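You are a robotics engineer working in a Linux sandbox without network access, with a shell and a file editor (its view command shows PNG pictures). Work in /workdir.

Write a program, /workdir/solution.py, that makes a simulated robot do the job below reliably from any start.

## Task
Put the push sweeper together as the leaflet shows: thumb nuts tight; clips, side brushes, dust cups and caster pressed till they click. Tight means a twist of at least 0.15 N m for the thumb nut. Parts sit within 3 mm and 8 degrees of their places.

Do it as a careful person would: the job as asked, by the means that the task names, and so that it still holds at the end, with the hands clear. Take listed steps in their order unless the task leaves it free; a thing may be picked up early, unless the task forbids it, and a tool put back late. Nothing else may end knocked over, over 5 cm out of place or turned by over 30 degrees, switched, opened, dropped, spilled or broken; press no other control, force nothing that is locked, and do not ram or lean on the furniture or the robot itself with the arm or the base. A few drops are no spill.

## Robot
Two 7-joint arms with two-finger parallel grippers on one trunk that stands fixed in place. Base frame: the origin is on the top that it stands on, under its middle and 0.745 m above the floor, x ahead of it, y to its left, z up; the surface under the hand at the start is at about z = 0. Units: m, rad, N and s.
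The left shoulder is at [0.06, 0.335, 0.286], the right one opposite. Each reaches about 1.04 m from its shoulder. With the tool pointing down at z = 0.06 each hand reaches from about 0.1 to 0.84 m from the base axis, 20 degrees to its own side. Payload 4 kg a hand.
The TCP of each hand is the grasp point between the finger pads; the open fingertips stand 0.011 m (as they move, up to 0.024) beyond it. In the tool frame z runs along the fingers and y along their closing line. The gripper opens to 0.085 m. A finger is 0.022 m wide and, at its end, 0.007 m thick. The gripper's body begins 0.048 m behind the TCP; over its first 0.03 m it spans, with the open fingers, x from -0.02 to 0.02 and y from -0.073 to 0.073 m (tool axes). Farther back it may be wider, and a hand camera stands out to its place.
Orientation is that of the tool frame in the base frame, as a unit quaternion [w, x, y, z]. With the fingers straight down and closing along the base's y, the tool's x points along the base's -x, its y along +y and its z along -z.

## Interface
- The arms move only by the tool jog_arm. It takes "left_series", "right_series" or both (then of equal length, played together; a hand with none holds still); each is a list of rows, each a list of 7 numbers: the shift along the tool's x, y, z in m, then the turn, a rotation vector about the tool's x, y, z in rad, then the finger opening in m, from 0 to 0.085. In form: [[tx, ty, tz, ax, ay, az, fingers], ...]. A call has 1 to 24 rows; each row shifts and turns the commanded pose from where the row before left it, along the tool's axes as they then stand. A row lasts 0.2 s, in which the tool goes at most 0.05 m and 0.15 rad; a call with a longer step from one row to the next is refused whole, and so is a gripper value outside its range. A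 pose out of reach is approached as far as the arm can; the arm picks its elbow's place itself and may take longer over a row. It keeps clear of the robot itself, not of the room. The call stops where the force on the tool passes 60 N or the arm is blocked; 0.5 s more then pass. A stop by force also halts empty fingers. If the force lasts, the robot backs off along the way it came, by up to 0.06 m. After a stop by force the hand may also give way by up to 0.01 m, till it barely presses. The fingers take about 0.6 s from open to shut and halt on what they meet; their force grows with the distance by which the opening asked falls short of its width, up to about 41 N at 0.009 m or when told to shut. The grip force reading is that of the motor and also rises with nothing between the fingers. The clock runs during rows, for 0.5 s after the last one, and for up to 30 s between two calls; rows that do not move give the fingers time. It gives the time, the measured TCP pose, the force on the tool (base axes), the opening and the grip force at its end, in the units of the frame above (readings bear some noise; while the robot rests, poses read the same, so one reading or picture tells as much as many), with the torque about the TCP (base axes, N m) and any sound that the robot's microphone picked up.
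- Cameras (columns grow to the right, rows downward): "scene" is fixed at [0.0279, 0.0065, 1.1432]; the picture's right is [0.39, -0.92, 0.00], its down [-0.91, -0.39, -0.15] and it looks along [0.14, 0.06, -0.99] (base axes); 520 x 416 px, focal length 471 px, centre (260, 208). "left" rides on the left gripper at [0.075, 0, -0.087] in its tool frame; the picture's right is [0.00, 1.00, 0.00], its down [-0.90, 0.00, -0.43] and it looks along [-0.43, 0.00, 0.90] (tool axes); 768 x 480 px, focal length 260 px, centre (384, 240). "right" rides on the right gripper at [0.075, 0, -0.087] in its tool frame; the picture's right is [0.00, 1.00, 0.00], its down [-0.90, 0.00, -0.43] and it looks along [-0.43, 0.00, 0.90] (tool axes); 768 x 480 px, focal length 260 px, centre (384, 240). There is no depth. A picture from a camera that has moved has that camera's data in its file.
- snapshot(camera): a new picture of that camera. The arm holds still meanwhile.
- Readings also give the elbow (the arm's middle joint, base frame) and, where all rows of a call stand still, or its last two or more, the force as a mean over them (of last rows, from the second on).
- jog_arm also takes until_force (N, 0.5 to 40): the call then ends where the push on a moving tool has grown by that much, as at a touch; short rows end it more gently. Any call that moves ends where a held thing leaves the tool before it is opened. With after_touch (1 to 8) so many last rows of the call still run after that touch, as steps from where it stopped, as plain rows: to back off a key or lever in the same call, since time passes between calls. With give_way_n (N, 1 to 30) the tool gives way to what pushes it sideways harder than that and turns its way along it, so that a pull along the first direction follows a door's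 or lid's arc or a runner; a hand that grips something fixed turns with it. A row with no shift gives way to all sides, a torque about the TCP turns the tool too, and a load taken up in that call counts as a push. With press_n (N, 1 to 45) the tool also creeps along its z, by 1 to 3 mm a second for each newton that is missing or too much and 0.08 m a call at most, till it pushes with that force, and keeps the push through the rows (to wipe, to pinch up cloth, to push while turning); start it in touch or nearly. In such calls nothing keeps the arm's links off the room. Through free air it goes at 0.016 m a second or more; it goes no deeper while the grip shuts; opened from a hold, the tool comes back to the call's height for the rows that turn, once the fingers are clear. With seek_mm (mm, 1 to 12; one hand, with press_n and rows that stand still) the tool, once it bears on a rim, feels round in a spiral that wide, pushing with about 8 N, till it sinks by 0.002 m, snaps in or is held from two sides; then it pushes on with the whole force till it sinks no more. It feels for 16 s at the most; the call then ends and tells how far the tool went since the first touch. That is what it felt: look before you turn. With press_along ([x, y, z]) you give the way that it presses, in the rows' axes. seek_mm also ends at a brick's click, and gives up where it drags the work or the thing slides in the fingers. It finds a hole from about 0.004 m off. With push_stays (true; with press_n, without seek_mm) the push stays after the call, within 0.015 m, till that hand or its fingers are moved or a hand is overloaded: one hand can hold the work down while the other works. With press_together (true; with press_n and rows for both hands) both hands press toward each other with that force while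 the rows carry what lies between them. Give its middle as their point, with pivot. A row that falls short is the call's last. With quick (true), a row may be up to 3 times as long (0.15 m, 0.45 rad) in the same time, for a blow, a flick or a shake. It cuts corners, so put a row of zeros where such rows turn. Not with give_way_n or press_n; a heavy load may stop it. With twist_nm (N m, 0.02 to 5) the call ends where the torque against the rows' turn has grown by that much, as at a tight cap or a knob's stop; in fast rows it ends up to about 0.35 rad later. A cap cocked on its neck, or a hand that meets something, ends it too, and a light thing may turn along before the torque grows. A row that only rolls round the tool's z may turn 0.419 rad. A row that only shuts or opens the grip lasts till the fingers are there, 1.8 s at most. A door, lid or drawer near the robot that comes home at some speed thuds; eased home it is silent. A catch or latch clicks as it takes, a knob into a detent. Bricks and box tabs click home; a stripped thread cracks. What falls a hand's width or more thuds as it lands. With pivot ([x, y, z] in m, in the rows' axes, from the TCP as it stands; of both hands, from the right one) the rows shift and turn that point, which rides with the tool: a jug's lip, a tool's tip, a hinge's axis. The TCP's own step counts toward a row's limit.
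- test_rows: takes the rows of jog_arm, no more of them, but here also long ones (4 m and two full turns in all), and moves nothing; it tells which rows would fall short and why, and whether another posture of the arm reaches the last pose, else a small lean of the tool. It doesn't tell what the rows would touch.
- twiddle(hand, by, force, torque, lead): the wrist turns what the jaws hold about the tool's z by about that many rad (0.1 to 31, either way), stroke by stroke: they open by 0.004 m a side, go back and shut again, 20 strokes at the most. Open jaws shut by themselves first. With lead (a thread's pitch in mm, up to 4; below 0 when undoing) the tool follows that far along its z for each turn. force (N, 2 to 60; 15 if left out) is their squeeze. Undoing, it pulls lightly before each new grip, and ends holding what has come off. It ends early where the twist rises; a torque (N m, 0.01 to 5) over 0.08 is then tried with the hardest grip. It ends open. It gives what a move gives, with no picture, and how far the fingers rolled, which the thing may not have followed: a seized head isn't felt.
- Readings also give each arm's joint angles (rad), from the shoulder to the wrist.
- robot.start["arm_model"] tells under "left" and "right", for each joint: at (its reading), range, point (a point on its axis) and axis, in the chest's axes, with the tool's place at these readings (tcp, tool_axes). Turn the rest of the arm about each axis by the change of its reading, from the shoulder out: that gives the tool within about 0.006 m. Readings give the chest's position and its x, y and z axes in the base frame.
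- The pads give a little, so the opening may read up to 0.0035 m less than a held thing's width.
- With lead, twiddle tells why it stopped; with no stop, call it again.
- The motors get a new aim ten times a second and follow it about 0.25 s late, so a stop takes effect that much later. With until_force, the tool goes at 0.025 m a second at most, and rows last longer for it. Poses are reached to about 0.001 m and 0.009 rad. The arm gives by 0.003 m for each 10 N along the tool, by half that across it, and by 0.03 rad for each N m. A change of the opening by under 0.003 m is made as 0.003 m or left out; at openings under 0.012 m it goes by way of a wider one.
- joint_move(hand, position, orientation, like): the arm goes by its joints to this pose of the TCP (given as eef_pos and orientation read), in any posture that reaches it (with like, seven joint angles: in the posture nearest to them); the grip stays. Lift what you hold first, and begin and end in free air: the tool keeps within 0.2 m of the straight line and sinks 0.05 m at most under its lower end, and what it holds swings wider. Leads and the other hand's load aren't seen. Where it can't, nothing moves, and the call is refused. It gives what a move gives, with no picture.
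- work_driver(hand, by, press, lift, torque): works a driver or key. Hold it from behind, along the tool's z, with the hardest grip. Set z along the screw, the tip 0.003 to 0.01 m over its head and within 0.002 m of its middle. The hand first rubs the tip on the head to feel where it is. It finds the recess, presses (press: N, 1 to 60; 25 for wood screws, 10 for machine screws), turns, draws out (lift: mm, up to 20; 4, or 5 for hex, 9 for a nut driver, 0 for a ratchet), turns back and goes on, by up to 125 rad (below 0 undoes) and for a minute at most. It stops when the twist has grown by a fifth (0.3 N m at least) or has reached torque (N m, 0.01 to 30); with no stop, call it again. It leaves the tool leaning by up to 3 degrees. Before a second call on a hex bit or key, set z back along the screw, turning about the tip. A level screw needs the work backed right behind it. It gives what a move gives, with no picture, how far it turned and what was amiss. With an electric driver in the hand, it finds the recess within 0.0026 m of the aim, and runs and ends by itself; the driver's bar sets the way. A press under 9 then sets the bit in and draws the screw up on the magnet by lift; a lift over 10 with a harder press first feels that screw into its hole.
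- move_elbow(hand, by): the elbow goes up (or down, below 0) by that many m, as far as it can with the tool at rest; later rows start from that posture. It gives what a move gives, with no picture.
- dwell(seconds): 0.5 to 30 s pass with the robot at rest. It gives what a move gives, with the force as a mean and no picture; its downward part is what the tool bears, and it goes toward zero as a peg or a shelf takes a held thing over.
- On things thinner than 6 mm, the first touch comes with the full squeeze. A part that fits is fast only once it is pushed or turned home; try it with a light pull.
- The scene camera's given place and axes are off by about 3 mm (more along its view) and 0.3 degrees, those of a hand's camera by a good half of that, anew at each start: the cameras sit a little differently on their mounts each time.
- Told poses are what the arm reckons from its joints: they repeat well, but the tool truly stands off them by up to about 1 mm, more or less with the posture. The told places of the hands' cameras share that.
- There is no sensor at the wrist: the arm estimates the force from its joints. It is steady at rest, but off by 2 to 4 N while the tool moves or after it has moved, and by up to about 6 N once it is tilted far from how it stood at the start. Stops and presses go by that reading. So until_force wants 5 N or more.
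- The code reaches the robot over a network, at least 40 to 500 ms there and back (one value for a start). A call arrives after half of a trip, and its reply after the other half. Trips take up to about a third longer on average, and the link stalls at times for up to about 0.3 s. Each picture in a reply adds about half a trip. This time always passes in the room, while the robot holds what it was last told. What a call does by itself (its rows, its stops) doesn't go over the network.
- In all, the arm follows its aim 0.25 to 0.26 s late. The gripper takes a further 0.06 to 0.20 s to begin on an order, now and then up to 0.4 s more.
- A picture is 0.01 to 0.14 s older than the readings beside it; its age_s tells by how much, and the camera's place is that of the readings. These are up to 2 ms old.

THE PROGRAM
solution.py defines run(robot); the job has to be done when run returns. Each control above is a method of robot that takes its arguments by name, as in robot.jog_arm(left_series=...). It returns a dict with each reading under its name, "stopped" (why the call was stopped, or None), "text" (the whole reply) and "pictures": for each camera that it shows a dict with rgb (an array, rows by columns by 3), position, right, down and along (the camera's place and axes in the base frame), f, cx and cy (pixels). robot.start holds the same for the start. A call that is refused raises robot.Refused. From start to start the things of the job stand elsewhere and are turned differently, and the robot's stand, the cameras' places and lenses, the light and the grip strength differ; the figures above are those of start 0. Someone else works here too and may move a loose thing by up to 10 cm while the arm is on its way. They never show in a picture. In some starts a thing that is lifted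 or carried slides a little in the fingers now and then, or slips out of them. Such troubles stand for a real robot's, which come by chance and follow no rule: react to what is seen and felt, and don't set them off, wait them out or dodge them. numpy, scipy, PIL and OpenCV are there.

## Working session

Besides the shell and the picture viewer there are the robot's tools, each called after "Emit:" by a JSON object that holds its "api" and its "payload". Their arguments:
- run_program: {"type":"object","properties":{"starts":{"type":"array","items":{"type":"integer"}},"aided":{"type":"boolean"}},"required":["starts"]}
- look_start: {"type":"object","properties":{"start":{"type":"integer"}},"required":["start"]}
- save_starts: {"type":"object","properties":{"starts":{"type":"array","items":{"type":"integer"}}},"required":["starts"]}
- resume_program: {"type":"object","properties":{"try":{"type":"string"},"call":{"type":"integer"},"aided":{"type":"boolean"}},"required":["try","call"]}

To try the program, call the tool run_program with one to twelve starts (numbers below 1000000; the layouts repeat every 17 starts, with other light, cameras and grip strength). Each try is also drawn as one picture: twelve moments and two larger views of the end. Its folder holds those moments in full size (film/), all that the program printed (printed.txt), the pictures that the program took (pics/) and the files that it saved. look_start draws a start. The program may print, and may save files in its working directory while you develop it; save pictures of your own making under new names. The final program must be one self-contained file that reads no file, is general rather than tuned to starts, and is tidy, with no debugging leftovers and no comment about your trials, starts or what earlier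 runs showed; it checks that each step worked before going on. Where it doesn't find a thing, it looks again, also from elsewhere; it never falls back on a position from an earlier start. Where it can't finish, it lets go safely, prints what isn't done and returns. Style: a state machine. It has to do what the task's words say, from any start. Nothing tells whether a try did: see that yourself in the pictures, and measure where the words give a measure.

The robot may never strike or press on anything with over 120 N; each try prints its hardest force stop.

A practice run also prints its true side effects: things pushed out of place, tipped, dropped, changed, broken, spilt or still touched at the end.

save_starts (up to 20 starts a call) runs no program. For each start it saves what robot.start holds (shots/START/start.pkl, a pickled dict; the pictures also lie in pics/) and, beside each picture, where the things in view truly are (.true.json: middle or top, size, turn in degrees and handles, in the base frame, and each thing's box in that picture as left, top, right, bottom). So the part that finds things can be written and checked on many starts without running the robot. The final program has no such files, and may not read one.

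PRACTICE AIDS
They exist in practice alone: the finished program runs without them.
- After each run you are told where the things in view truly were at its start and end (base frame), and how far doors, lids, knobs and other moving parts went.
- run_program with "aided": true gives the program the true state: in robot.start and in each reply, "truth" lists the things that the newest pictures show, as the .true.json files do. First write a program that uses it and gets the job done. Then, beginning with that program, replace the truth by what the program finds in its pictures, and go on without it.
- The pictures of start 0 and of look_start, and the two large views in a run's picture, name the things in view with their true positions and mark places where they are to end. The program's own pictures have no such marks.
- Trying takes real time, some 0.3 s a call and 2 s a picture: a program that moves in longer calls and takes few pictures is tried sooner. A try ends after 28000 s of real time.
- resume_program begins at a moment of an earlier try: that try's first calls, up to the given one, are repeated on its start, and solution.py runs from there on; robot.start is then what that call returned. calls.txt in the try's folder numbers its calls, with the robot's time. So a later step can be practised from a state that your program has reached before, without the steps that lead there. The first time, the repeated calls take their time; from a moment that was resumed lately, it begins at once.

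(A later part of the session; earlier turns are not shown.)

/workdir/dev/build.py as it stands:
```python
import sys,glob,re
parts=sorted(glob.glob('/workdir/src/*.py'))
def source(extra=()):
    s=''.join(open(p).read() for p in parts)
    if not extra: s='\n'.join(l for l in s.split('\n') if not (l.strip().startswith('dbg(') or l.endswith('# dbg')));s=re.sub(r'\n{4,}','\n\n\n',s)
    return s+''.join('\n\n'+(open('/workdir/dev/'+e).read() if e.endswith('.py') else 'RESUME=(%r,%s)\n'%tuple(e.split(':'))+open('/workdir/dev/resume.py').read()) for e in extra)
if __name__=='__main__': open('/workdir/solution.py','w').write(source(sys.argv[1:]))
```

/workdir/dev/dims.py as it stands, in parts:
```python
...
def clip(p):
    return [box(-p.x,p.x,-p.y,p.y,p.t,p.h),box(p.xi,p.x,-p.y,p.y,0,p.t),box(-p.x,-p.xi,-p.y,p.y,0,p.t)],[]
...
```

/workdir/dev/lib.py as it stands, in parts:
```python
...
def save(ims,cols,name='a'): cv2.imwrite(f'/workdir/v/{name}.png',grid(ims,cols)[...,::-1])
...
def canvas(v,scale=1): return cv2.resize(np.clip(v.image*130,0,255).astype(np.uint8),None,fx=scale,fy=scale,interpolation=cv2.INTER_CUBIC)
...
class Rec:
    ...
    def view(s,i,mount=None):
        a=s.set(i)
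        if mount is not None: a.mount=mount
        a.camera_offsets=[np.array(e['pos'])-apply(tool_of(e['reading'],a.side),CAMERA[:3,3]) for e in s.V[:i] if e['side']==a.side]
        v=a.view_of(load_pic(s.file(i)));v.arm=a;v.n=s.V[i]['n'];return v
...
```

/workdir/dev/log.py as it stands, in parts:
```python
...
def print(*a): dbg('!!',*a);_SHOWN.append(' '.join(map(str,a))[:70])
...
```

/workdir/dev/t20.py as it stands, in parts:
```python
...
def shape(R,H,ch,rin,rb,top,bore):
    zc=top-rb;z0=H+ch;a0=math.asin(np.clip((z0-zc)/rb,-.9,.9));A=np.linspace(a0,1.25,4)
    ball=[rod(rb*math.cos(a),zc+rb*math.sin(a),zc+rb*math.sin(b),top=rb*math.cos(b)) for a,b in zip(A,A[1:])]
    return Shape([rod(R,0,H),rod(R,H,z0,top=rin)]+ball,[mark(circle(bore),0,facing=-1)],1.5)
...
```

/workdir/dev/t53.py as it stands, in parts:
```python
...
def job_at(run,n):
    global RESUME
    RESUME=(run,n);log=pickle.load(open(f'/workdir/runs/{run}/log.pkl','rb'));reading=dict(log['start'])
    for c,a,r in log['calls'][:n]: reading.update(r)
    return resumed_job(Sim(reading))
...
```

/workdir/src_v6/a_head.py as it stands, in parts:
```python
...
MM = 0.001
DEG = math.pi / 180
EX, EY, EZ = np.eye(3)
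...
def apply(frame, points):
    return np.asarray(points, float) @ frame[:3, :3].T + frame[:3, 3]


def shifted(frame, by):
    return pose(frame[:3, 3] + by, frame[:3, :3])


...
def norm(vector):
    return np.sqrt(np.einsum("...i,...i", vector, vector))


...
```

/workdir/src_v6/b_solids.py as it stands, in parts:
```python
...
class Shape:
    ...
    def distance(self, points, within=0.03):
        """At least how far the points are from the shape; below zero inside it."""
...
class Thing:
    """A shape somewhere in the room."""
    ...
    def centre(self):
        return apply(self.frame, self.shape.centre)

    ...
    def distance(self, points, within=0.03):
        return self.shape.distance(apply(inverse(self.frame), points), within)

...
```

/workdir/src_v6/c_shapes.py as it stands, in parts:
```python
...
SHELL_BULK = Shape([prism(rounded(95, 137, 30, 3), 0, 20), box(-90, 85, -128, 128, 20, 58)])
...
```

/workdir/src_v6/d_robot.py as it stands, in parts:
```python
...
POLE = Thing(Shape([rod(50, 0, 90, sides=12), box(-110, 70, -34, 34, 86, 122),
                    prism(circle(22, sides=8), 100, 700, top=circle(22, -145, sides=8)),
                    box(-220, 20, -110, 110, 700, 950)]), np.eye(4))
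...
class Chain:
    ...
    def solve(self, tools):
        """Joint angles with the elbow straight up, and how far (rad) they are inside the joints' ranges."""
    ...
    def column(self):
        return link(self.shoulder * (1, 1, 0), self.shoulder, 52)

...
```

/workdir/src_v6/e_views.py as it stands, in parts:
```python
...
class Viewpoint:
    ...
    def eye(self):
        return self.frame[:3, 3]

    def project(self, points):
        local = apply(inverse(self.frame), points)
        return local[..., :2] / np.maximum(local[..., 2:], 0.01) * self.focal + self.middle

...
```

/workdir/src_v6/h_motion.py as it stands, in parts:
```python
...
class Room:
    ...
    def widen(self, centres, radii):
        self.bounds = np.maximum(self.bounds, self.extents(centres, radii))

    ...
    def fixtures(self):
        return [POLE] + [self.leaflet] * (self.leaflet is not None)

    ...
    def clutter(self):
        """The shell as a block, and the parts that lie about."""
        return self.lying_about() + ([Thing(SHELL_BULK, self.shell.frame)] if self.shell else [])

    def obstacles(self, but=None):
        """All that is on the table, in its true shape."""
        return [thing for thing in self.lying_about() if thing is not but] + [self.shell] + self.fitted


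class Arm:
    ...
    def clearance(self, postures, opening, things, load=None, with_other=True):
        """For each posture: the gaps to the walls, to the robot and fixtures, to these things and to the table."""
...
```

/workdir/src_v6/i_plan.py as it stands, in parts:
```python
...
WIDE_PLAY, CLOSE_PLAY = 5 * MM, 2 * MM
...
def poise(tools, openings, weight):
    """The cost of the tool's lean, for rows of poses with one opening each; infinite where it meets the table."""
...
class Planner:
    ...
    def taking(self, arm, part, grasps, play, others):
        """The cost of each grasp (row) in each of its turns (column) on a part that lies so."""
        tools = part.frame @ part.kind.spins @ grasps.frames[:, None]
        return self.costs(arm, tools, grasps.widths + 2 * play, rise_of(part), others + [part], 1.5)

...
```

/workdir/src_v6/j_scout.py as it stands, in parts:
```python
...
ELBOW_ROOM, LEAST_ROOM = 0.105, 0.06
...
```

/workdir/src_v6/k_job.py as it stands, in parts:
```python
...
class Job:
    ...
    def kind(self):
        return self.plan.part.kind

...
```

```bash
cd /workdir; grep -v 'notice\|missed [a-z]' runs/039_start292315/log.txt | sed -n 8,62p | cut -c1-150; ls runs/039_start292315/pics | wc -l; sed -n 1,60p dev/lib.py; cat dev/t53.py | head -30
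```

```text
[36] calibrated right 4 [-1.01 -2.18 -2.79] [ 4.   0.1 -6. ] 0.85
[48] [('small gear', np.float64(0.05)), ('small gear', 1), ('small gear', 1), ('middle gear', np.float64(0.48)), ('middle gear', 1), ('large gear', np
[48] CHOOSE 179.2
[48] PLAN small gear left 0.73 [0.006 0.09  0.011] [ 0.234 -0.192  0.01 ] w 14.0 lean 0 0
[48] APPROACH 179.2
[51]   seen 0.7 True [-1.5   1.03  0.  ] [0.  0.  0.4]
[51] GRASP 189.9
[53]   close 0.74 [ 0.09 -0.15  0.06] [-0.  -0.  -0.5]
[62]   width 13.7 missed [-0.25 -0.23 -0.14] [ 0.1  0.2 -0.1] [0.5 1.  0.1]
[63] ALIGN 205.8
[65]   load 0.73 0.73 [-0.   0.   0.9] 0.3 13.7 
[65]   seat [-0.68  0.12  0.23] [ 0. -0.  0.]
[67]   load 0.71 0.71 [0.  0.1 0.7] 0.2 13.7 
[67]   seat [-0.3   0.02  0.08] [-0.  -0.1 -0. ]
[67] INSERT 210.4
[73]   insert 0 gap 0.6 [0.2 0.7] [ 0.6  0.8 -0.3]
[73] RELEASE 217.1
[76] CHECK 221.9
[77]   placed small gear 1 [0.75 0.75] [0.16 0.2  0.77] [ 0.3  0.2 -3.1]
[77]   colour 74 0.95
[77] RECORD 221.9
[77] CHOOSE 221.9
[77] PLAN small gear right 1.36 [ 0.006 -0.09   0.011] [0.124 0.07  0.01 ] w 14.0 lean 10 10
[77] APPROACH 221.9
[83]   seen 0.78 True [ 0.46  1.59 -0.  ] [ 0.  -0.   0.3]
[83] GRASP 236.7
[85]   close 0.04 [2.72 2.59 0.  ] [0. 0. 3.]
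[85] !! GRASP: the small gear is no longer where it was
[85] RECOVER 240.3
[88] CHOOSE 243.5
[88] SEARCH 243.5
[94]   located small gear 0.66 [0.074 0.001 0.01 ] up [-0.001  0.004  1.   ] 
[94] CHOOSE 263.1
[94] !! CHOOSE: no grasp on the small gear can be reached
[94] RECOVER 263.1
[94] CHOOSE 263.1
[102]   located small gear 0.73 [0.075 0.001 0.01 ] up [0.001 0.001 1.   ] 
[102] CHOOSE 315.0
[102] !! CHOOSE: no grasp on the small gear can be reached
[102] RECOVER 315.0
[102] CHOOSE 315.0
[111]   located small gear 0.73 [0.075 0.001 0.01 ] up [ 0.    -0.002  1.   ] 
[111] CHOOSE 364.1
[111] !! CHOOSE: no grasp on the small gear can be reached
[111] RECOVER 364.1
[111] CHOOSE 364.1
[120]   located small gear 0.72 [0.076 0.001 0.011] up [ 0.003 -0.001  1.   ] 
[120] CHOOSE 416.9
[120] !! CHOOSE: no grasp on the small gear can be reached
[120] RECOVER 416.9
[120] CHOOSE 416.9
[128]   located small gear 0.74 [0.075 0.001 0.011] up [ 0.002 -0.     1.   ] 
[128] CHOOSE 465.7
[128] !! CHOOSE: no grasp on the small gear can be reached
[128] RECOVER 465.7
206
import sys,json,glob,pickle,time
sys.path.insert(0,'/workdir/dev')
import build as _b
for _p in _b.parts: exec(compile(open(_p).read(),_p,'exec'))
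def dbg(*a): print(*a)
np.set_printoptions(precision=3,suppress=True,linewidth=200)
def start_of(s): return pickle.load(open(f'/workdir/shots/{s}/start.pkl','rb'))
def grid(ims,cols):
    h=max(i.shape[0] for i in ims);w=max(i.shape[1] for i in ims);W=np.zeros((h*((len(ims)+cols-1)//cols),w*cols,3),np.uint8)
    for k,i in enumerate(ims): W[k//cols*h:k//cols*h+i.shape[0],k%cols*w:k%cols*w+i.shape[1]]=i
    return W
def save(ims,cols,name='a'): cv2.imwrite(f'/workdir/v/{name}.png',grid(ims,cols)[...,::-1])
def load_pic(f):
    c=json.load(open(f.replace('.png','.json')));c={k:np.array(v) if isinstance(v,list) else v for k,v in c.items()};c['rgb']=cv2.imread(f)[...,::-1];return c
def tool_of(st,side):
    w,x,y,z=st[side+'_orientation'];return pose(st[side+'_eef_pos'],Rotation.from_quat([x,y,z,w]).as_matrix())
def start_views(st):
    ch={s:Chain(st,s) for s in('left','right')};B=[POLE]
    for s,c in ch.items(): B+=[c.column(),Thing(hand_shape(85),tool_of(st,s))]
    out=[]
    for s,o in (('left','right'),('right','left')):
        v=View(st['pictures'][s],np.eye(4),B+ch[s].limbs(np.array(st[s+'_joint angles']))[:2]+ch[o].limbs(np.array(st[o+'_joint angles'])));out.append(v)
    return out
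def canvas(v,scale=1): return cv2.resize(np.clip(v.image*130,0,255).astype(np.uint8),None,fx=scale,fy=scale,interpolation=cv2.INTER_CUBIC)
def dots(im,v,thing,scale=1,col=(255,0,0),others=(),r=8,off=(0,0)):
    o=Outline(v,thing,others)
    if len(o):
        for q in (o.drawn(thing.frame)[0]-off+0.5)*scale-0.5: cv2.circle(im,tuple((q*16).astype(int).tolist()),r,col,-1,cv2.LINE_AA,4)
def truth(s,name):
    th={}
    for f in glob.glob(f'/workdir/shots/{s}/pics/*.true.json'):
        for t in json.load(open(f))['things']:
            if t['name']==name: th[tuple(t['centre'])]=t
    return list(th.values())
class FakeRobot:
    Refused=RuntimeError
    def __init__(s,start): s.start=start
class Rec:
    def __init__(s,d):
        s.d=glob.glob(f'/workdir/runs/{d}')[0];s.log=pickle.load(open(s.d+'/log.pkl','rb'));s.room=Room();rb=FakeRobot(s.log['start'])
        s.arms={k:Arm(rb,k,s.room) for k in('left','right')};s.arms['left'].other,s.arms['right'].other=s.arms['right'],s.arms['left']
        s.V=s.log['views'];s.files=sorted(glob.glob(s.d+'/pics/*t.png'))
    def set(s,i):
        e=s.V[i];a=s.arms[e['side']];a.reading=a.other.reading=e['reading'];a.mount=e['mount']
        s.room.shell=None if e['shell'] is None else Thing(SHELL,e['shell']);s.room.leaflet=None if e['leaflet'] is None else Thing(LEAFLET,e['leaflet'])
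        if 'KINDS' in globals():
            K={k.name:k for k in KINDS};s.room.parts=[Part(K[n].shape,f,K[n],*t) for n,f,*t in e['parts']]
            if 'bounds' in e: s.room.bounds=e['bounds'];s.room.on_table=e['on_table'];s.room.stands=[Thing(K[n].stand,f) for n,f in e['stands']]
            a.load=e['load'] and Part(K[e['load'][0]].shape,e['load'][1],K[e['load'][0]])
        return a
    def file(s,i):
        e=s.V[i];fs=[f for f in s.files if f.endswith(e['side']+'.png') and np.allclose(json.load(open(f[:-3]+'json'))['position'],e['pos'],atol=1e-5)]
        return min(fs,key=lambda f:abs(int(f.split('/')[-1].split('_')[0])-e['n']))
    def view(s,i,mount=None):
        a=s.set(i)
        if mount is not None: a.mount=mount
        a.camera_offsets=[np.array(e['pos'])-apply(tool_of(e['reading'],a.side),CAMERA[:3,3]) for e in s.V[:i] if e['side']==a.side]
        v=a.view_of(load_pic(s.file(i)));v.arm=a;v.n=s.V[i]['n'];return v
    def at(s,n): return [i for i,e in enumerate(s.V) if e['n']==n][0]
TN={'comb':'lint comb','roller':'brush roller','wheel':'sweeper wheel','clip':'axle clip','cover':'gear cover','caster':'ball caster'}
from lib import *
import lib
exec(open('resume.py').read())
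LOG={'calls':[]}
def job_at(run,n):
    global RESUME
    RESUME=(run,n);log=pickle.load(open(f'/workdir/runs/{run}/log.pkl','rb'));reading=dict(log['start'])
    for c,a,r in log['calls'][:n]: reading.update(r)
    return resumed_job(Sim(reading))
if __name__=='__main__':
    job=job_at(sys.argv[1],int(sys.argv[2]));room=job.room
    if len(sys.argv)>3:
        room.parts=[p for p in room.parts if not(p.kind is NUT and p.centre[0]>0)];room.open_places[NUT]=NUT.places[:1]
    for p in room.loose: p.studied=p.is_sure
    s=State.CHOOSE;t=time.time()
    while s is State.CHOOSE:
        print(s,round(time.time()-t));s=getattr(job,s.name.lower())()
    print(s,job.robot.n,round(time.time()-t))
    p=job.plan;hover=backed_off(p.part.frame@p.grasp,rise_of(p.part));job.arm.other.park([hover,job.seat(0.05)]);print(job.arm.can_open_wide(job.arm.chain.solve(hover[None])[0][0]))
    job.arm.set_grip(p.width+2*p.play);job.arm.travel(hover);print(job.arm.clearance(job.arm.posture[None],job.arm.opening,[]),job.robot.n)
```

```bash
cd /workdir/dev; cat > t101.py <<'E'
from lib import *
r=Rec('039_start292315');ims=[]
for i,e in enumerate(r.V):
    if 88<e['n']<=111:
        v=r.view(i);p=v.project(np.array([[0.075,0.002,0.01]]))[0] if hasattr(v,'project') else None
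        im=canvas(v)
        P=Thing(POLE.shape,np.eye(4))
        q=np.clip(np.array(p).ravel()[:2],(150,150),(618,330)).astype(int)
        c=cv2.resize(im[q[1]-150:q[1]+150,q[0]-150:q[0]+150],None,fx=1.5,fy=1.5)
        ims.append(c);print(e['n'],v.eye)
save(ims[:6],3)
E
grep -n 'def ' ../src/e_views.py | head -12; python t101.py
```

```text
11:    def __init__(self, frame, blockers):
16:    def eye(self):
19:    def project(self, points):
23:    def on_level(self, pixels, level):
28:    def shows(self, points, others=(), grow=1.5 * MM):
41:    def __init__(self, picture, mount, blockers):
56:    def grey_of(image):
65:    def sample(self, layer, pixels):
69:    def strength(self, slope, light):
73:    def edges_across(self, pixels, normals, reach):
87:    def nearest_edges(self, pixels, normals, reach):
93:    def edges_facing(self):
90 [0.103 0.006 0.194]
92 [ 0.1   -0.118  0.215]
94 [0.216 0.045 0.183]
96 [ 0.149 -0.005  0.183]
99 [ 0.127 -0.07   0.154]
102 [0.148 0.146 0.154]
105 [0.099 0.037 0.205]
108 [ 0.189 -0.106  0.164]
111 [0.2   0.004 0.167]
```

View /workdir/v/a.png

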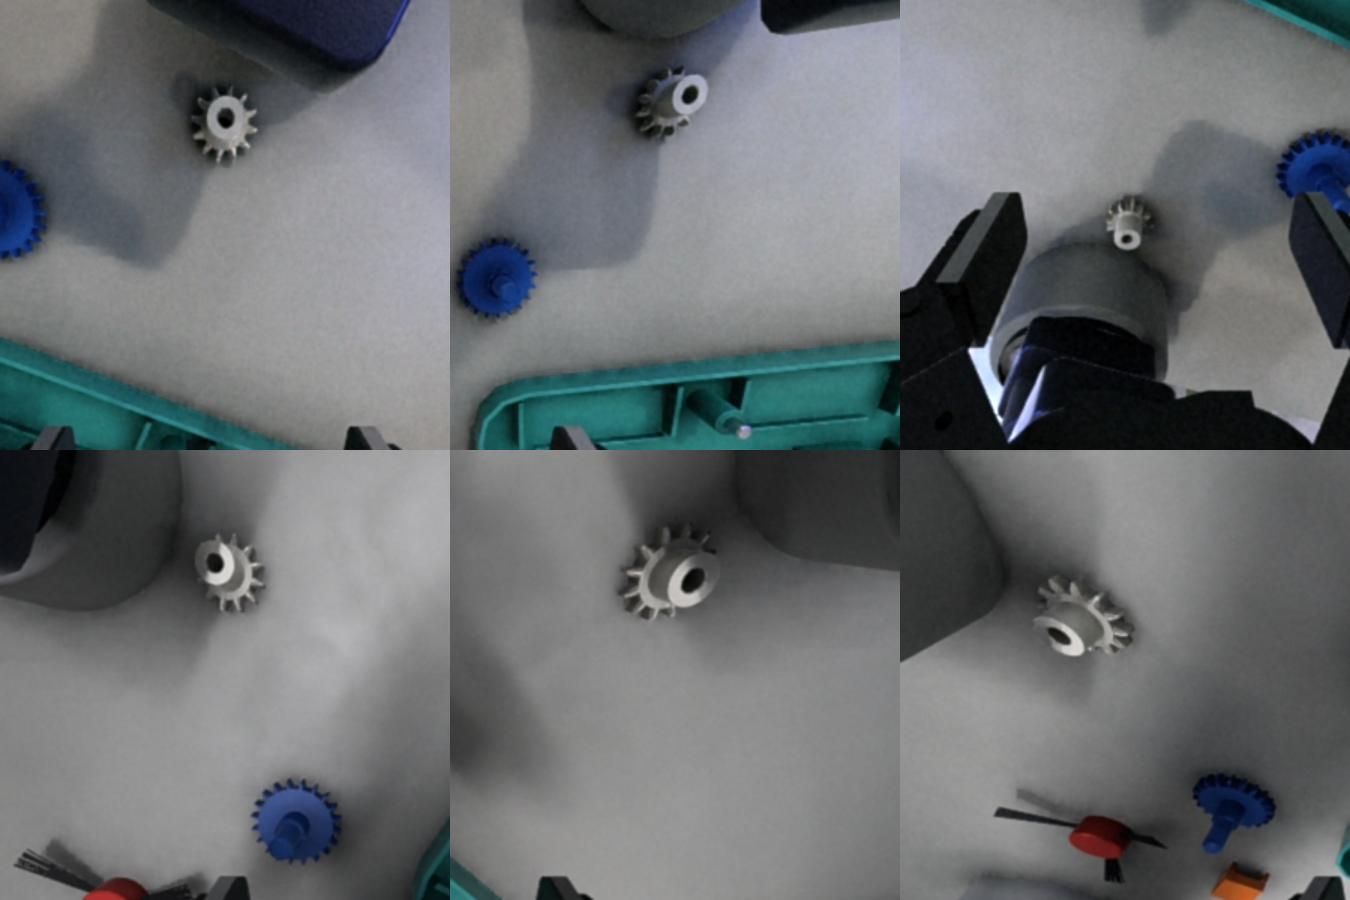

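```bash
cd /workdir/dev; cat > t102.py <<'E'
from t53 import *
import t53,re,os
def dbg(*a): pass
lib.dbg=dbg
runs={}
for d in sorted(glob.glob('/workdir/runs/03[589]_*')): runs.setdefault(int(d.split('start')[1])%17,d)
def first_choose(d): return int(next(re.match(r'\[(\d+)',l).group(1) for l in open(d+'/log.txt') if 'CHOOSE' in l))
def cases(layout,n):
    d=runs[layout];job=job_at(os.path.basename(d),first_choose(d));room=job.room;rng=np.random.default_rng(layout)
    for part in [p for p in room.loose if p.is_sure and not p.stand]:
        home=part.frame
        for k in range(n):
            a,r=rng.uniform(0,math.tau),0.1*math.sqrt(rng.uniform())
            part.frame=shifted(home,np.array([math.cos(a),math.sin(a),0])*r)
            things=[t for t in room.clutter()+room.fixtures() if t is not part]+[a.chain.column() for a in job.arms]
            pts=apply(part.frame,part.shape.points)+EZ*MM
            gaps=[t.distance(pts).min() for t in things]
            if min(gaps)<3*MM: continue
            t=things[int(np.argmin(gaps))]
            yield job,part,(getattr(getattr(t,'kind',None),'name',None) or ('pole' if t is POLE else 'leaflet' if t is room.leaflet else 'shell' if t.shape is SHELL_BULK else 'column' if t in things[-2:] else 'stand')),min(gaps)
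        part.frame=home
def can(job,part):
    room=job.room;b=room.bounds.copy();room.widen(part.centre,ELBOW_ROOM);room.hoped=0.065
    try:
        for lvl,(g,play) in enumerate(((part.kind.grasps if part.is_upright else None,WIDE_PLAY),(part.kind.pinches,CLOSE_PLAY),(part.kind.nips,CLOSE_PLAY))):
            if g is not None and any(np.isfinite(job.planner.taking(arm,part,g,play,room.obstacles(part))).any() for arm in job.arms): return lvl
        return 3
    finally: room.bounds=b
if __name__=='__main__':
    cnt=np.zeros(4,int);t=time.time()
    for layout in range(int(sys.argv[1]),17,2):
        for job,part,near,gap in cases(layout,int(sys.argv[2])):
            l=can(job,part);cnt[l]+=1
            if l>=2: print(layout,l,part.kind.name,part.centre[:2],near,round(gap/MM),flush=True)
    print(cnt,time.time()-t)
E
export OMP_NUM_THREADS=1 OPENBLAS_NUM_THREADS=1; (timeout 560 python t102.py 0 20 > /tmp/m0.txt 2>&1 &  timeout 560 python t102.py 1 20 > /tmp/m1.txt 2>&1; wait); cat /tmp/m0.txt /tmp/m1.txt | cut -c1-100 | head -90
```

```text
0 3 large gear [ 0.074 -0.034] pole 12
0 2 thumb nut [0.133 0.346] clip 4
0 3 thumb nut [0.175 0.283] comb 3
0 3 small gear [0.084 0.001] pole 22
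2 2 middle gear [0.015 0.419] column 30
2 2 comb [-0.012  0.472] middle gear 39
2 2 clip [0.134 0.294] column 15
2 2 large gear [0.068 0.055] pole 17
2 3 large gear [ 0.082 -0.023] pole 14
4 3 middle gear [ 0.051 -0.261] column 4
4 3 dust cup [ 0.646 -0.22 ] leaflet 19
4 2 dust cup [ 0.554 -0.222] leaflet 22
4 3 dust cup [ 0.658 -0.224] leaflet 22
4 2 dust cup [ 0.558 -0.22 ] leaflet 21
4 3 large gear [ 0.008 -0.386] column 4
4 2 large gear [-0.014 -0.438] column 34
4 2 large gear [ 0.094 -0.397] column 3
4 2 large gear [-0.019 -0.435] column 31
4 2 caster [0.129 0.287] column 20
6 2 clip [0.023 0.254] column 15
6 2 clip [0.068 0.247] column 19
6 2 comb [0.084 0.093] dust cup 9
6 3 comb [0.063 0.225] column 17
6 3 comb [0.09  0.223] column 27
6 2 comb [0.081 0.086] dust cup 7
6 3 comb [0.097 0.23 ] column 30
6 3 thumb nut [-0.056 -0.053] pole 14
6 3 thumb nut [-0.092 -0.004] pole 32
6 3 thumb nut [-0.137  0.03 ] pole 69
6 2 thumb nut [-0.126  0.051] pole 69
6 2 dust cup [ 0.104 -0.005] pole 21
8 3 large gear [-0.014  0.387] column 23
8 3 large gear [-0.002  0.372] column 4
8 3 thumb nut [0.126 0.34 ] column 3
8 2 dust cup [ 0.347 -0.289] wheel 4
8 2 clip [0.021 0.267] column 6
8 3 middle gear [ 0.076 -0.004] pole 12
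8 3 middle gear [ 0.073 -0.023] pole 11
10 3 thumb nut [0.04  0.056] pole 8
10 2 dust cup [ 0.151 -0.351] column 21
10 2 dust cup [ 0.135 -0.342] column 4
12 3 large gear [ 0.074 -0.02 ] pole 6
12 3 thumb nut [0.086 0.4  ] column 13
12 3 thumb nut [0.115 0.372] column 7
14 2 dust cup [0.032 0.221] column 34
14 2 dust cup [0.049 0.248] column 11
14 2 dust cup [0.014 0.227] column 30
14 3 thumb nut [0.054 0.065] small gear 7
14 3 thumb nut [0.064 0.04 ] pole 14
14 3 small gear [0.08  0.015] pole 18
14 3 small gear [0.064 0.04 ] pole 14
14 3 large gear [ 0.077 -0.035] pole 14
16 2 middle gear [ 0.132 -0.319] column 7
16 3 comb [0.032 0.106] pole 48
16 3 comb [0.029 0.105] pole 48
16 3 thumb nut [0.067 0.261] column 6
[1673  246   25   31] 159.57552552223206
1 3 caster [ 0.092 -0.016] thumb nut 13
1 2 caster [0.082 0.057] pole 39
1 2 dust cup [ 0.099 -0.257] column 10
1 2 dust cup [ 0.096 -0.225] column 31
1 2 dust cup [ 0.071 -0.22 ] column 27
1 3 thumb nut [0.069 0.031] pole 15
1 3 thumb nut [ 0.072 -0.032] pole 17
3 2 thumb nut [0.057 0.058] pole 18
3 3 clip [0.141 0.278] dust cup 9
3 3 dust cup [0.106 0.22 ] column 21
3 3 dust cup [0.1   0.233] column 7
5 3 middle gear [0.114 0.373] column 4
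5 2 dust cup [ 0.054 -0.138] pole 30
5 3 dust cup [ 0.002 -0.228] column 23
5 3 dust cup [ 0.008 -0.231] column 16
5 3 dust cup [ 0.049 -0.17 ] pole 30
5 3 dust cup [ 0.02  -0.162] pole 30
5 3 dust cup [ 0.018 -0.186] pole 30
7 2 side brush [ 0.144 -0.363] column 9
7 2 small gear [0.071 0.062] pole 30
7 3 middle gear [ 0.044 -0.057] pole 8
7 3 middle gear [ 0.073 -0.02 ] pole 10
7 3 middle gear [0.081 0.034] pole 23
7 2 small gear [ 0.074 -0.053] middle gear 21
9 2 thumb nut [0.53  0.262] leaflet 7
9 3 large gear [ 0.064 -0.05 ] pole 11
9 2 large gear [ 0.09  -0.011] pole 21
9 3 large gear [ 0.066 -0.035] pole 5
9 2 thumb nut [ 0.074 -0.042] pole 24
11 2 comb [0.156 0.311] column 30
11 3 comb [0.143 0.353] column 4
11 3 comb [0.128 0.308] column 14
11 2 clip [0.06  0.062] pole 22
```

```bash
cd /workdir/dev; tail -22 /tmp/m1.txt; cat > t103.py <<'E'
from t102 import *
import lib
bad={}
for l in open('/tmp/m0.txt').readlines()+open('/tmp/m1.txt').readlines():
    m=re.match(r'(\d+) (\d) ([a-z ]+) \[(.*)\]',l)
    if m: bad.setdefault(int(m.group(1)),[]).append(np.array(m.group(4).split(),float))
def hard_cases(layouts=range(17)):
    for layout in layouts:
        for job,part,near,gap in cases(layout,20):
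            if any(norm(part.centre[:2]-b)<0.001 for b in bad.get(layout,[])): yield layout,job,part,near,gap
if __name__=='__main__':
    b0=lib.backed_off
    def none(tools,rise): return tools
    def axial(tools,rise):
        way=-tools[...,:3,2];r=tools.copy();r[...,:3,3]+=way*rise/np.maximum(way[...,2:],0.7);return r
    for layout,job,part,near,gap in hard_cases(range(int(sys.argv[1]),17,2)):
        out=[]
        for f in (b0,axial,none):
            lib.backed_off=f;out.append(can(job,part))
        lib.backed_off=b0
        print(layout,out,part.kind.name,part.centre[:2],near,round(gap/MM),flush=True)
E
export OMP_NUM_THREADS=1 OPENBLAS_NUM_THREADS=1; (timeout 560 python t103.py 0 > /tmp/n0.txt 2>&1 &  timeout 560 python t103.py 1 > /tmp/n1.txt 2>&1; wait); cat /tmp/n0.txt /tmp/n1.txt | grep '\[3,' | cut -c1-100
```

```text
7 3 middle gear [0.081 0.034] pole 23
7 2 small gear [ 0.074 -0.053] middle gear 21
9 2 thumb nut [0.53  0.262] leaflet 7
9 3 large gear [ 0.064 -0.05 ] pole 11
9 2 large gear [ 0.09  -0.011] pole 21
9 3 large gear [ 0.066 -0.035] pole 5
9 2 thumb nut [ 0.074 -0.042] pole 24
11 2 comb [0.156 0.311] column 30
11 3 comb [0.143 0.353] column 4
11 3 comb [0.128 0.308] column 14
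11 2 clip [0.06  0.062] pole 22
11 2 clip [-0.023  0.083] pole 16
11 3 small gear [0.072 0.41 ] column 17
11 3 small gear [0.076 0.453] column 58
13 3 middle gear [0.037 0.396] column 4
13 2 dust cup [ 0.386 -0.277] wheel 4
15 3 small gear [0.077 0.03 ] pole 20
15 3 small gear [0.077 0.036] pole 23
15 3 small gear [0.042 0.052] pole 5
15 2 middle gear [ 0.111 -0.283] column 4
15 2 middle gear [ 0.134 -0.346] column 9
[1642  145   18   25] 152.59521174430847
0 [3, 0, 0] large gear [ 0.074 -0.034] pole 12
0 [3, 1, 1] thumb nut [0.175 0.283] comb 3
0 [3, 0, 0] small gear [0.084 0.001] pole 22
2 [3, 0, 0] large gear [ 0.082 -0.023] pole 14
4 [3, 3, 2] middle gear [ 0.051 -0.261] column 4
4 [3, 3, 3] dust cup [ 0.646 -0.22 ] leaflet 19
4 [3, 3, 3] dust cup [ 0.658 -0.224] leaflet 22
4 [3, 3, 3] large gear [ 0.008 -0.386] column 4
6 [3, 3, 0] comb [0.063 0.225] column 17
6 [3, 3, 0] comb [0.09  0.223] column 27
6 [3, 3, 0] comb [0.097 0.23 ] column 30
6 [3, 3, 3] thumb nut [-0.056 -0.053] pole 14
6 [3, 3, 3] thumb nut [-0.092 -0.004] pole 32
6 [3, 2, 1] thumb nut [-0.137  0.03 ] pole 69
8 [3, 3, 3] large gear [-0.014  0.387] column 23
8 [3, 3, 3] large gear [-0.002  0.372] column 4
8 [3, 3, 2] thumb nut [0.126 0.34 ] column 3
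8 [3, 0, 0] middle gear [ 0.076 -0.004] pole 12
8 [3, 0, 0] middle gear [ 0.073 -0.023] pole 11
10 [3, 2, 1] thumb nut [0.04  0.056] pole 8
12 [3, 0, 0] large gear [ 0.074 -0.02 ] pole 6
12 [3, 3, 3] thumb nut [0.086 0.4  ] column 13
12 [3, 3, 3] thumb nut [0.115 0.372] column 7
14 [3, 1, 1] thumb nut [0.054 0.065] small gear 7
14 [3, 1, 1] thumb nut [0.064 0.04 ] pole 14
14 [3, 0, 0] small gear [0.08  0.015] pole 18
14 [3, 0, 0] small gear [0.064 0.04 ] pole 14
14 [3, 0, 0] large gear [ 0.077 -0.035] pole 14
16 [3, 3, 1] comb [0.032 0.106] pole 48
16 [3, 3, 1] comb [0.029 0.105] pole 48
16 [3, 1, 1] thumb nut [0.067 0.261] column 6
1 [3, 2, 1] caster [ 0.092 -0.016] thumb nut 13
1 [3, 1, 1] thumb nut [0.069 0.031] pole 15
1 [3, 1, 1] thumb nut [ 0.072 -0.032] pole 17
3 [3, 1, 0] clip [0.141 0.278] dust cup 9
3 [3, 3, 0] dust cup [0.106 0.22 ] column 21
3 [3, 3, 0] dust cup [0.1   0.233] column 7
5 [3, 3, 3] middle gear [0.114 0.373] column 4
5 [3, 3, 0] dust cup [ 0.002 -0.228] column 23
5 [3, 3, 0] dust cup [ 0.008 -0.231] column 16
5 [3, 3, 0] dust cup [ 0.049 -0.17 ] pole 30
5 [3, 3, 0] dust cup [ 0.02  -0.162] pole 30
5 [3, 3, 0] dust cup [ 0.018 -0.186] pole 30
7 [3, 0, 0] middle gear [ 0.044 -0.057] pole 8
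7 [3, 0, 0] middle gear [ 0.073 -0.02 ] pole 10
7 [3, 0, 0] middle gear [0.081 0.034] pole 23
9 [3, 0, 0] large gear [ 0.064 -0.05 ] pole 11
9 [3, 0, 0] large gear [ 0.066 -0.035] pole 5
11 [3, 3, 3] comb [0.143 0.353] column 4
11 [3, 3, 3] comb [0.128 0.308] column 14
11 [3, 3, 3] small gear [0.072 0.41 ] column 17
11 [3, 3, 3] small gear [0.076 0.453] column 58
13 [3, 3, 3] middle gear [0.037 0.396] column 4
15 [3, 0, 0] small gear [0.077 0.03 ] pole 20
15 [3, 0, 0] small gear [0.077 0.036] pole 23
15 [3, 2, 2] small gear [0.042 0.052] pole 5
```

```bash
cd /workdir/dev; cat > t104.py <<'E'
from t103 import *
b0=lib.backed_off
def slanted(th):
    def f(tools,rise):
        y=tools[...,:3,1];up=EZ-y*y[...,2:];way=up+np.cross(y,up)*math.tan(th)
        r=tools.copy();r[...,:3,3]+=way*rise/np.maximum(way[...,2:],0.5);return r
    return f
for layout,job,part,near,gap in hard_cases(range(int(sys.argv[1]),17,2)):
    lib.backed_off=b0
    if can(job,part)<3: continue
    out=[]
    for th in (25,-25,50,-50):
        lib.backed_off=slanted(th*DEG);out.append(can(job,part))
    lib.backed_off=b0
    why=''
    if min(out)==3:
        room=job.room;b=room.bounds.copy();room.widen(part.centre,ELBOW_ROOM);room.hoped=0.065
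        g=part.kind.pinches+part.kind.grasps
        for arm in job.arms:
            tools=part.frame@part.kind.spins@g.frames[:,None];ok=np.isfinite(poise(tools,g.widths+4*MM,1));T=tools[ok][::3]
            q,sl=arm.chain.solve(T);k=sl>0.05
            why+=f' | {arm.side[0]} n{len(T)} reach {k.sum()}'
            if k.any():
                c=arm.clearance(q[k],g.widths[0]+4*MM,room.obstacles(part),with_other=False)+(0.012,-0.009,0,0)
                why+=f' ok by kind {(c>0).sum(0)} best {(c[c.min(1).argmax()]/MM).round()}'
        room.bounds=b
    print(layout,out,part.kind.name,part.centre[:2],near,round(gap/MM),why,flush=True)
E
export OMP_NUM_THREADS=1 OPENBLAS_NUM_THREADS=1; (timeout 560 python t104.py 0 > /tmp/n0.txt 2>&1 &  timeout 560 python t104.py 1 > /tmp/n1.txt 2>&1; wait); cat /tmp/n0.txt /tmp/n1.txt | cut -c1-230 | sed 's/  */ /g'
```

```text
0 [0, 0, 0, 0] large gear [ 0.074 -0.034] pole 12 
0 [3, 1, 3, 3] thumb nut [0.175 0.283] comb 3 
0 [0, 0, 0, 0] small gear [0.084 0.001] pole 22 
2 [0, 0, 0, 0] large gear [ 0.082 -0.023] pole 14 
4 [3, 3, 3, 3] middle gear [ 0.051 -0.261] column 4 | l n712 reach 548 ok by kind [521 2 546 513] best [164. 3. 64. 1.] | r n712 reach 31 ok by kind [30 2 29 31] best [205. 3. 64. 1.]
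4 [3, 3, 3, 3] dust cup [ 0.646 -0.22 ] leaflet 19 | l n69 reach 18 ok by kind [18 0 17 18] best [164. -27. 13. 12.] | r n69 reach 30 ok by kind [30 0 30 30] best [164. -29. 14. 12.]
4 [3, 3, 3, 3] dust cup [ 0.658 -0.224] leaflet 22 | l n69 reach 18 ok by kind [18 0 17 18] best [161. -24. 25. 12.] | r n69 reach 29 ok by kind [29 0 29 29] best [162. -26. 25. 12.]
4 [3, 3, 3, 3] large gear [ 0.008 -0.386] column 4 | l n712 reach 356 ok by kind [349 0 356 321] best [ 57. -33. 71. 8.] | r n712 reach 30 ok by kind [ 0 12 30 30] best [-63. -6. 112. 11.]
6 [3, 3, 3, 3] comb [0.063 0.225] column 17 | l n160 reach 14 ok by kind [14 2 13 14] best [155. 3. 18. 10.] | r n160 reach 119 ok by kind [119 11 118 119] best [158. 11. 20. 11.]
6 [3, 3, 3, 3] comb [0.09 0.223] column 27 | l n160 reach 12 ok by kind [12 0 12 12] best [159. -14. 23. 11.] | r n160 reach 118 ok by kind [118 17 118 118] best [157. 16. 26. 12.]
6 [3, 3, 3, 3] comb [0.097 0.23 ] column 30 | l n160 reach 12 ok by kind [12 0 12 12] best [160. -4. 24. 11.] | r n160 reach 119 ok by kind [119 11 119 119] best [159. 25. 27. 12.]
6 [3, 3, 3, 3] thumb nut [-0.056 -0.053] pole 14 | l n440 reach 352 ok by kind [329 0 348 352] best [88. -3. 51. 1.] | r n440 reach 266 ok by kind [251 0 260 266] best [ 14. -12. 58. 1.]
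6 [3, 3, 3, 3] thumb nut [-0.092 -0.004] pole 32 | l n440 reach 331 ok by kind [307 7 331 331] best [ 6. -4. 95. 1.] | r n440 reach 331 ok by kind [307 7 331 331] best [ 6. -4. 95. 1.]
6 [1, 3, 3, 3] thumb nut [-0.137 0.03 ] pole 69 
8 [3, 3, 3, 3] large gear [-0.014 0.387] column 23 | l n712 reach 46 ok by kind [ 3 40 46 46] best [-50. -1. 99. 11.] | r n712 reach 347 ok by kind [340 0 347 315] best [ 74. -21. 93. 10.]
8 [3, 3, 3, 3] large gear [-0.002 0.372] column 4 | l n712 reach 36 ok by kind [ 0 8 36 36] best [-38. -11. 93. 8.] | r n712 reach 399 ok by kind [392 0 399 364] best [ 79. -30. 87. 10.]
8 [3, 3, 3, 3] thumb nut [0.126 0.34 ] column 3 | l n440 reach 15 ok by kind [15 0 9 15] best [236. -3. -0. 1.] | r n440 reach 273 ok by kind [269 0 257 273] best [215. -2. 3. 1.]
8 [0, 3, 0, 3] middle gear [ 0.076 -0.004] pole 12 
8 [0, 0, 0, 0] middle gear [ 0.073 -0.023] pole 11 
10 [2, 2, 2, 1] thumb nut [0.04 0.056] pole 8 
12 [0, 0, 0, 0] large gear [ 0.074 -0.02 ] pole 6 
12 [3, 3, 3, 3] thumb nut [0.086 0.4 ] column 13 | l n440 reach 20 ok by kind [ 5 1 20 20] best [ 37. -11. 18. 1.] | r n440 reach 114 ok by kind [114 0 114 114] best [157. -39. 7. 3.]
12 [3, 3, 3, 3] thumb nut [0.115 0.372] column 7 | l n440 reach 15 ok by kind [ 5 0 15 15] best [ 73. -11. 1. 1.] | r n440 reach 253 ok by kind [243 0 245 253] best [161. -20. -2. 3.]
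14 [1, 2, 1, 2] thumb nut [0.054 0.065] small gear 7 
14 [1, 1, 1, 1] thumb nut [0.064 0.04 ] pole 14 
14 [0, 0, 0, 0] small gear [0.08 0.015] pole 18 
14 [0, 0, 0, 0] small gear [0.064 0.04 ] pole 14 
14 [0, 0, 0, 0] large gear [ 0.077 -0.035] pole 14 
16 [3, 3, 3, 3] comb [0.032 0.106] pole 48 | l n160 reach 43 ok by kind [34 9 43 43] best [163. -12. 72. 7.] | r n160 reach 144 ok by kind [123 7 144 144] best [120. 12. 79. 11.]
16 [3, 3, 3, 3] comb [0.029 0.105] pole 48 | l n160 reach 46 ok by kind [37 9 46 46] best [163. -14. 74. 7.] | r n160 reach 144 ok by kind [123 7 144 144] best [118. 12. 82. 11.]
16 [1, 1, 2, 1] thumb nut [0.067 0.261] column 6 
1 [3, 2, 3, 1] caster [ 0.092 -0.016] thumb nut 13 
1 [1, 1, 1, 2] thumb nut [0.069 0.031] pole 15 
1 [1, 1, 1, 1] thumb nut [ 0.072 -0.032] pole 17 
3 [3, 1, 3, 3] clip [0.141 0.278] dust cup 9 
3 [3, 3, 3, 3] dust cup [0.106 0.22 ] column 21 | l n69 reach 9 ok by kind [9 2 9 9] best [164. 4. 46. 15.] | r n69 reach 30 ok by kind [30 5 30 30] best [165. 17. 53. 18.]
3 [3, 3, 3, 3] dust cup [0.1 0.233] column 7 | l n69 reach 7 ok by kind [7 2 7 7] best [162. 4. 46. 15.] | r n69 reach 30 ok by kind [30 7 30 30] best [163. 16. 61. 29.]
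5 [3, 3, 3, 3] middle gear [0.114 0.373] column 4 | l n712 reach 32 ok by kind [22 1 32 32] best [101. 2. 1. 1.] | r n712 reach 404 ok by kind [384 0 386 369] best [191. -14. -6. 2.]
5 [3, 3, 3, 3] dust cup [ 0.002 -0.228] column 23 | l n69 reach 37 ok by kind [37 14 37 37] best [141. 20. 115. 18.] | r n69 reach 6 ok by kind [6 1 6 6] best [149. 2. 105. 16.]
5 [3, 3, 3, 3] dust cup [ 0.008 -0.231] column 16 | l n69 reach 37 ok by kind [37 14 37 37] best [144. 17. 100. 22.] | r n69 reach 6 ok by kind [6 1 6 6] best [150. 2. 98. 16.]
5 [3, 3, 3, 3] dust cup [ 0.049 -0.17 ] pole 30 | l n69 reach 37 ok by kind [37 13 37 37] best [160. 11. 74. 22.] | r n69 reach 8 ok by kind [8 0 8 8] best [164. -15. 70. 22.]
5 [3, 3, 3, 3] dust cup [ 0.02 -0.162] pole 30 | l n69 reach 34 ok by kind [34 5 34 34] best [155. 8. 103. 22.] | r n69 reach 10 ok by kind [10 0 10 10] best [158. -23. 95. 22.]
5 [3, 3, 3, 3] dust cup [ 0.018 -0.186] pole 30 | l n69 reach 40 ok by kind [40 16 40 40] best [155. 15. 103. 29.] | r n69 reach 7 ok by kind [7 0 7 7] best [157. -15. 97. 22.]
7 [0, 2, 0, 2] middle gear [ 0.044 -0.057] pole 8 
7 [0, 1, 0, 0] middle gear [ 0.073 -0.02 ] pole 10 
7 [0, 0, 0, 0] middle gear [0.081 0.034] pole 23 
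9 [0, 0, 0, 0] large gear [ 0.064 -0.05 ] pole 11 
9 [0, 0, 0, 0] large gear [ 0.066 -0.035] pole 5 
11 [3, 3, 3, 3] comb [0.143 0.353] column 4 | l n160 reach 13 ok by kind [ 0 10 11 13] best [-4. 33. 10. 13.] | r n160 reach 89 ok by kind [89 0 89 89] best [162. -44. 42. 2.]
11 [3, 3, 3, 3] comb [0.128 0.308] column 14 | l n160 reach 7 ok by kind [1 3 7 7] best [141. -22. 28. 3.] | r n160 reach 104 ok by kind [104 0 104 104] best [163. -14. 49. 10.]
11 [3, 3, 3, 3] small gear [0.072 0.41 ] column 17 | l n712 reach 40 ok by kind [ 0 25 40 40] best [-40. -5. 39. 11.] | r n712 reach 290 ok by kind [263 0 269 290] best [165. -28. -22. 2.]
11 [3, 3, 3, 3] small gear [0.076 0.453] column 58 | l n712 reach 69 ok by kind [ 4 62 69 69] best [ 49. -10. 7. 3.] | r n712 reach 191 ok by kind [191 0 191 191] best [127. -8. 6. 2.]
13 [3, 3, 3, 3] middle gear [0.037 0.396] column 4 | l n712 reach 39 ok by kind [10 1 39 39] best [105. -7. 16. 1.] | r n712 reach 216 ok by kind [216 0 216 206] best [ 37. -49. 103. 1.]
15 [0, 0, 0, 0] small gear [0.077 0.03 ] pole 20 
15 [0, 0, 0, 0] small gear [0.077 0.036] pole 23 
15 [2, 2, 2, 2] small gear [0.042 0.052] pole 5 
```

```bash
cd /workdir/dev; cat > t105.py <<'E'
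from t103 import *
b0=lib.backed_off;r0=lib.rise_of
def slanted(th):
    def f(tools,rise):
        y=tools[...,:3,1];up=EZ-y*y[...,2:];way=up+np.cross(y,up)*math.tan(th)
        r=tools.copy();r[...,:3,3]+=way*rise/np.maximum(way[...,2:],0.5);return r
    return f
def axial(tools,rise):
    way=-tools[...,:3,2];r=tools.copy();r[...,:3,3]+=way*rise/np.maximum(way[...,2:],0.7);return r
for layout,job,part,near,gap in hard_cases(range(int(sys.argv[1]),17,2)):
    lib.backed_off=b0;lib.rise_of=r0
    if can(job,part)<3: continue
    out=[]
    for f,r in ((b0,0.03),(axial,0.03),(b0,0.02),(axial,0.02)):
        lib.backed_off=f;lib.rise_of=lambda t:r;out.append(can(job,part))
    lib.backed_off=b0;lib.rise_of=r0
    print(layout,out,part.kind.name,part.centre[:2],near,round(gap/MM),flush=True)
E
export OMP_NUM_THREADS=1 OPENBLAS_NUM_THREADS=1; (timeout 560 python t105.py 0 > /tmp/n0.txt 2>&1 &  timeout 560 python t105.py 1 > /tmp/n1.txt 2>&1; wait); cat /tmp/n0.txt /tmp/n1.txt | grep -v '\[3, 3, 3, 3' | sed 's/  */ /g'; cat /tmp/n0.txt /tmp/n1.txt | grep -c '\[3, 3, 3, 3'
```

```text
0 [0, 0, 0, 0] large gear [ 0.074 -0.034] pole 12
0 [1, 1, 1, 1] thumb nut [0.175 0.283] comb 3
0 [0, 0, 0, 0] small gear [0.084 0.001] pole 22
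2 [0, 0, 0, 0] large gear [ 0.082 -0.023] pole 14
4 [2, 2, 2, 2] middle gear [ 0.051 -0.261] column 4
6 [0, 0, 0, 0] comb [0.063 0.225] column 17
6 [0, 0, 0, 0] comb [0.09 0.223] column 27
6 [0, 0, 0, 0] comb [0.097 0.23 ] column 30
6 [2, 1, 2, 1] thumb nut [-0.137 0.03 ] pole 69
8 [2, 2, 2, 2] thumb nut [0.126 0.34 ] column 3
8 [2, 0, 0, 0] middle gear [ 0.076 -0.004] pole 12
8 [1, 0, 0, 0] middle gear [ 0.073 -0.023] pole 11
10 [2, 2, 2, 2] thumb nut [0.04 0.056] pole 8
12 [1, 0, 0, 0] large gear [ 0.074 -0.02 ] pole 6
14 [1, 1, 1, 1] thumb nut [0.054 0.065] small gear 7
14 [1, 1, 1, 1] thumb nut [0.064 0.04 ] pole 14
14 [0, 0, 0, 0] small gear [0.08 0.015] pole 18
14 [0, 0, 0, 0] small gear [0.064 0.04 ] pole 14
14 [0, 0, 0, 0] large gear [ 0.077 -0.035] pole 14
16 [1, 1, 1, 1] comb [0.032 0.106] pole 48
16 [1, 1, 1, 1] comb [0.029 0.105] pole 48
16 [1, 1, 1, 1] thumb nut [0.067 0.261] column 6
1 [2, 2, 2, 2] caster [ 0.092 -0.016] thumb nut 13
1 [1, 1, 1, 1] thumb nut [0.069 0.031] pole 15
1 [1, 1, 1, 1] thumb nut [ 0.072 -0.032] pole 17
3 [1, 0, 0, 0] clip [0.141 0.278] dust cup 9
3 [2, 2, 1, 1] dust cup [0.106 0.22 ] column 21
3 [1, 1, 0, 0] dust cup [0.1 0.233] column 7
5 [0, 1, 0, 0] dust cup [ 0.002 -0.228] column 23
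5 [0, 1, 0, 0] dust cup [ 0.008 -0.231] column 16
5 [0, 2, 0, 0] dust cup [ 0.049 -0.17 ] pole 30
5 [2, 2, 0, 0] dust cup [ 0.02 -0.162] pole 30
5 [1, 2, 0, 0] dust cup [ 0.018 -0.186] pole 30
7 [0, 0, 0, 0] middle gear [ 0.044 -0.057] pole 8
7 [3, 0, 1, 0] middle gear [ 0.073 -0.02 ] pole 10
7 [0, 0, 0, 0] middle gear [0.081 0.034] pole 23
9 [0, 0, 0, 0] large gear [ 0.064 -0.05 ] pole 11
9 [0, 0, 0, 0] large gear [ 0.066 -0.035] pole 5
15 [0, 0, 0, 0] small gear [0.077 0.03 ] pole 20
15 [0, 0, 0, 0] small gear [0.077 0.036] pole 23
15 [3, 2, 3, 2] small gear [0.042 0.052] pole 5
15
```

```bash
cd /workdir; n=$(grep -n 'falls short' runs/039_start635233/log.txt | head -1 | cut -d: -f1); sed -n "$((n-26)),$((n+6))p" runs/039_start635233/log.txt | grep -v '^ \[' | cut -c1-260; grep '!!' runs/039_start926312/log.txt; grep -n 'SHELL_BULK =' -A2 src/*.py; grep -n 'def at' -A3 src/b_solids.py; grep -n 'class Sim' -A28 dev/lib.py
```

```text
[1130]   placed side brush 1 [0.75 0.75] [-0.41  0.14 -1.31] [ 0.5 -0.1  0.2]
[1130]   colour 79 0.97
[1130] RECORD 2294.6
[1130] CHOOSE 2294.6
[1136]   located caster 0.58 [0.281 0.302 0.011] up [-1.     0.001 -0.005] 
[1136] CHOOSE 2310.2
[1136] PLAN caster right 6.9 staged [0.281 0.302 0.011] w 23.0 lean 0 0
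[1136] APPROACH 2310.2
[1141] REFUSED right [ 1.185  0.483 -0.033  0.916 -0.047  1.834 -0.614] [ 1.408  0.768 -0.     0.903 -0.003  1.57  -0.93 ] [0.151 0.237 0.249] other [ 0.049 -0.157  0.038  1.379  0.009  1.92  -0.007] [[ 0.102  0.039  0.958  0.332]
[1142] REFUSED right [ 1.295  0.628 -0.019  0.904 -0.021  1.707 -0.773] [ 1.408  0.768 -0.     0.903 -0.003  1.57  -0.93 ] [0.151 0.237 0.249] other [ 0.049 -0.157  0.038  1.379  0.009  1.92  -0.007] [[ 0.109  0.     0.958  0.317]
[1144] !! APPROACH: the right hand falls short of its aim
[1144] RECOVER 2338.3
[1146]   notice ['dust cu0.92', 'dust cu0.84', 'caster0.68^', 'dust cu0.45^']
[1146] CHOOSE 2341.4
[1146] PLAN caster right 6.9 staged [0.281 0.302 0.011] w 23.0 lean 0 0
[1146] APPROACH 2341.4
[1150]   notice ['dust cu0.83', 'caster0.71^']
[99] !! ALIGN: the small gear has slipped out
[217] !! GRASP: the middle gear has slipped out
[329] !! ALIGN: the comb has slipped out
[572] !! GRASP: the thumb nut has slipped out
[1291] !! INSERT: the dust cup has slipped out
[1314] !! the dust cup doesn't click
[1468] !! the sweeper is put together
src/c_shapes.py:91:SHELL_BULK = Shape([prism(rounded(95, 137, 30, 3), 0, 20), box(-90, 85, -128, 128, 20, 58)])
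src/c_shapes.py-92-
src/c_shapes.py-93-# The leaflet's frame lies on the table under its lower edge, with x pointing away behind it.
155:    def at(self, frame):
156-        return replace(self, frame=frame)
157-
158-    def distance(self, points, within=0.03):
64:class Sim:
65-    "kinematic stand-in: joint_move and jog only"
66-    Refused=RuntimeError
67-    def __init__(s,start): s.start=start;s.ch={k:Chain(start,k) for k in('left','right')};s.st=dict(start);s.n=0
68-    def put(s,side,q):
69-        T=s.ch[side].forward(np.array(q)[None])[1][0];x,y,z,w=Rotation.from_matrix(T[:3,:3]).as_quat()
70-        s.st.update({side+'_joint angles':list(q),side+'_eef_pos':T[:3,3],side+'_orientation':[w,x,y,z],'stopped':None,'text':''});s.n+=1;return dict(s.st)
71-    def joint_move(s,hand,position,orientation,like): return s.put(hand,like)
72-    def jog_arm(s,**a):
73-        side='left' if 'left_series' in a else 'right';T=tool_of(s.st,side);q=np.array(s.st[side+'_joint angles'])
74-        for r in a[side+'_series']:
75-            T=T@pose(r[:3],turn(r[3:6]))
76-            for _ in range(5):
77-                F=s.ch[side].forward(np.vstack([q,q+np.eye(7)*1e-4]))[1];e=lambda A:np.r_[A[:3,3]-F[0,:3,3],turn_of(A@inverse(F[0]))]
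78-                q=q+np.linalg.pinv(np.array([e(f) for f in F[1:]]).T/1e-4)@e(T)
79-        s.st[side+'_width']=r[6];return s.put(side,q)
```

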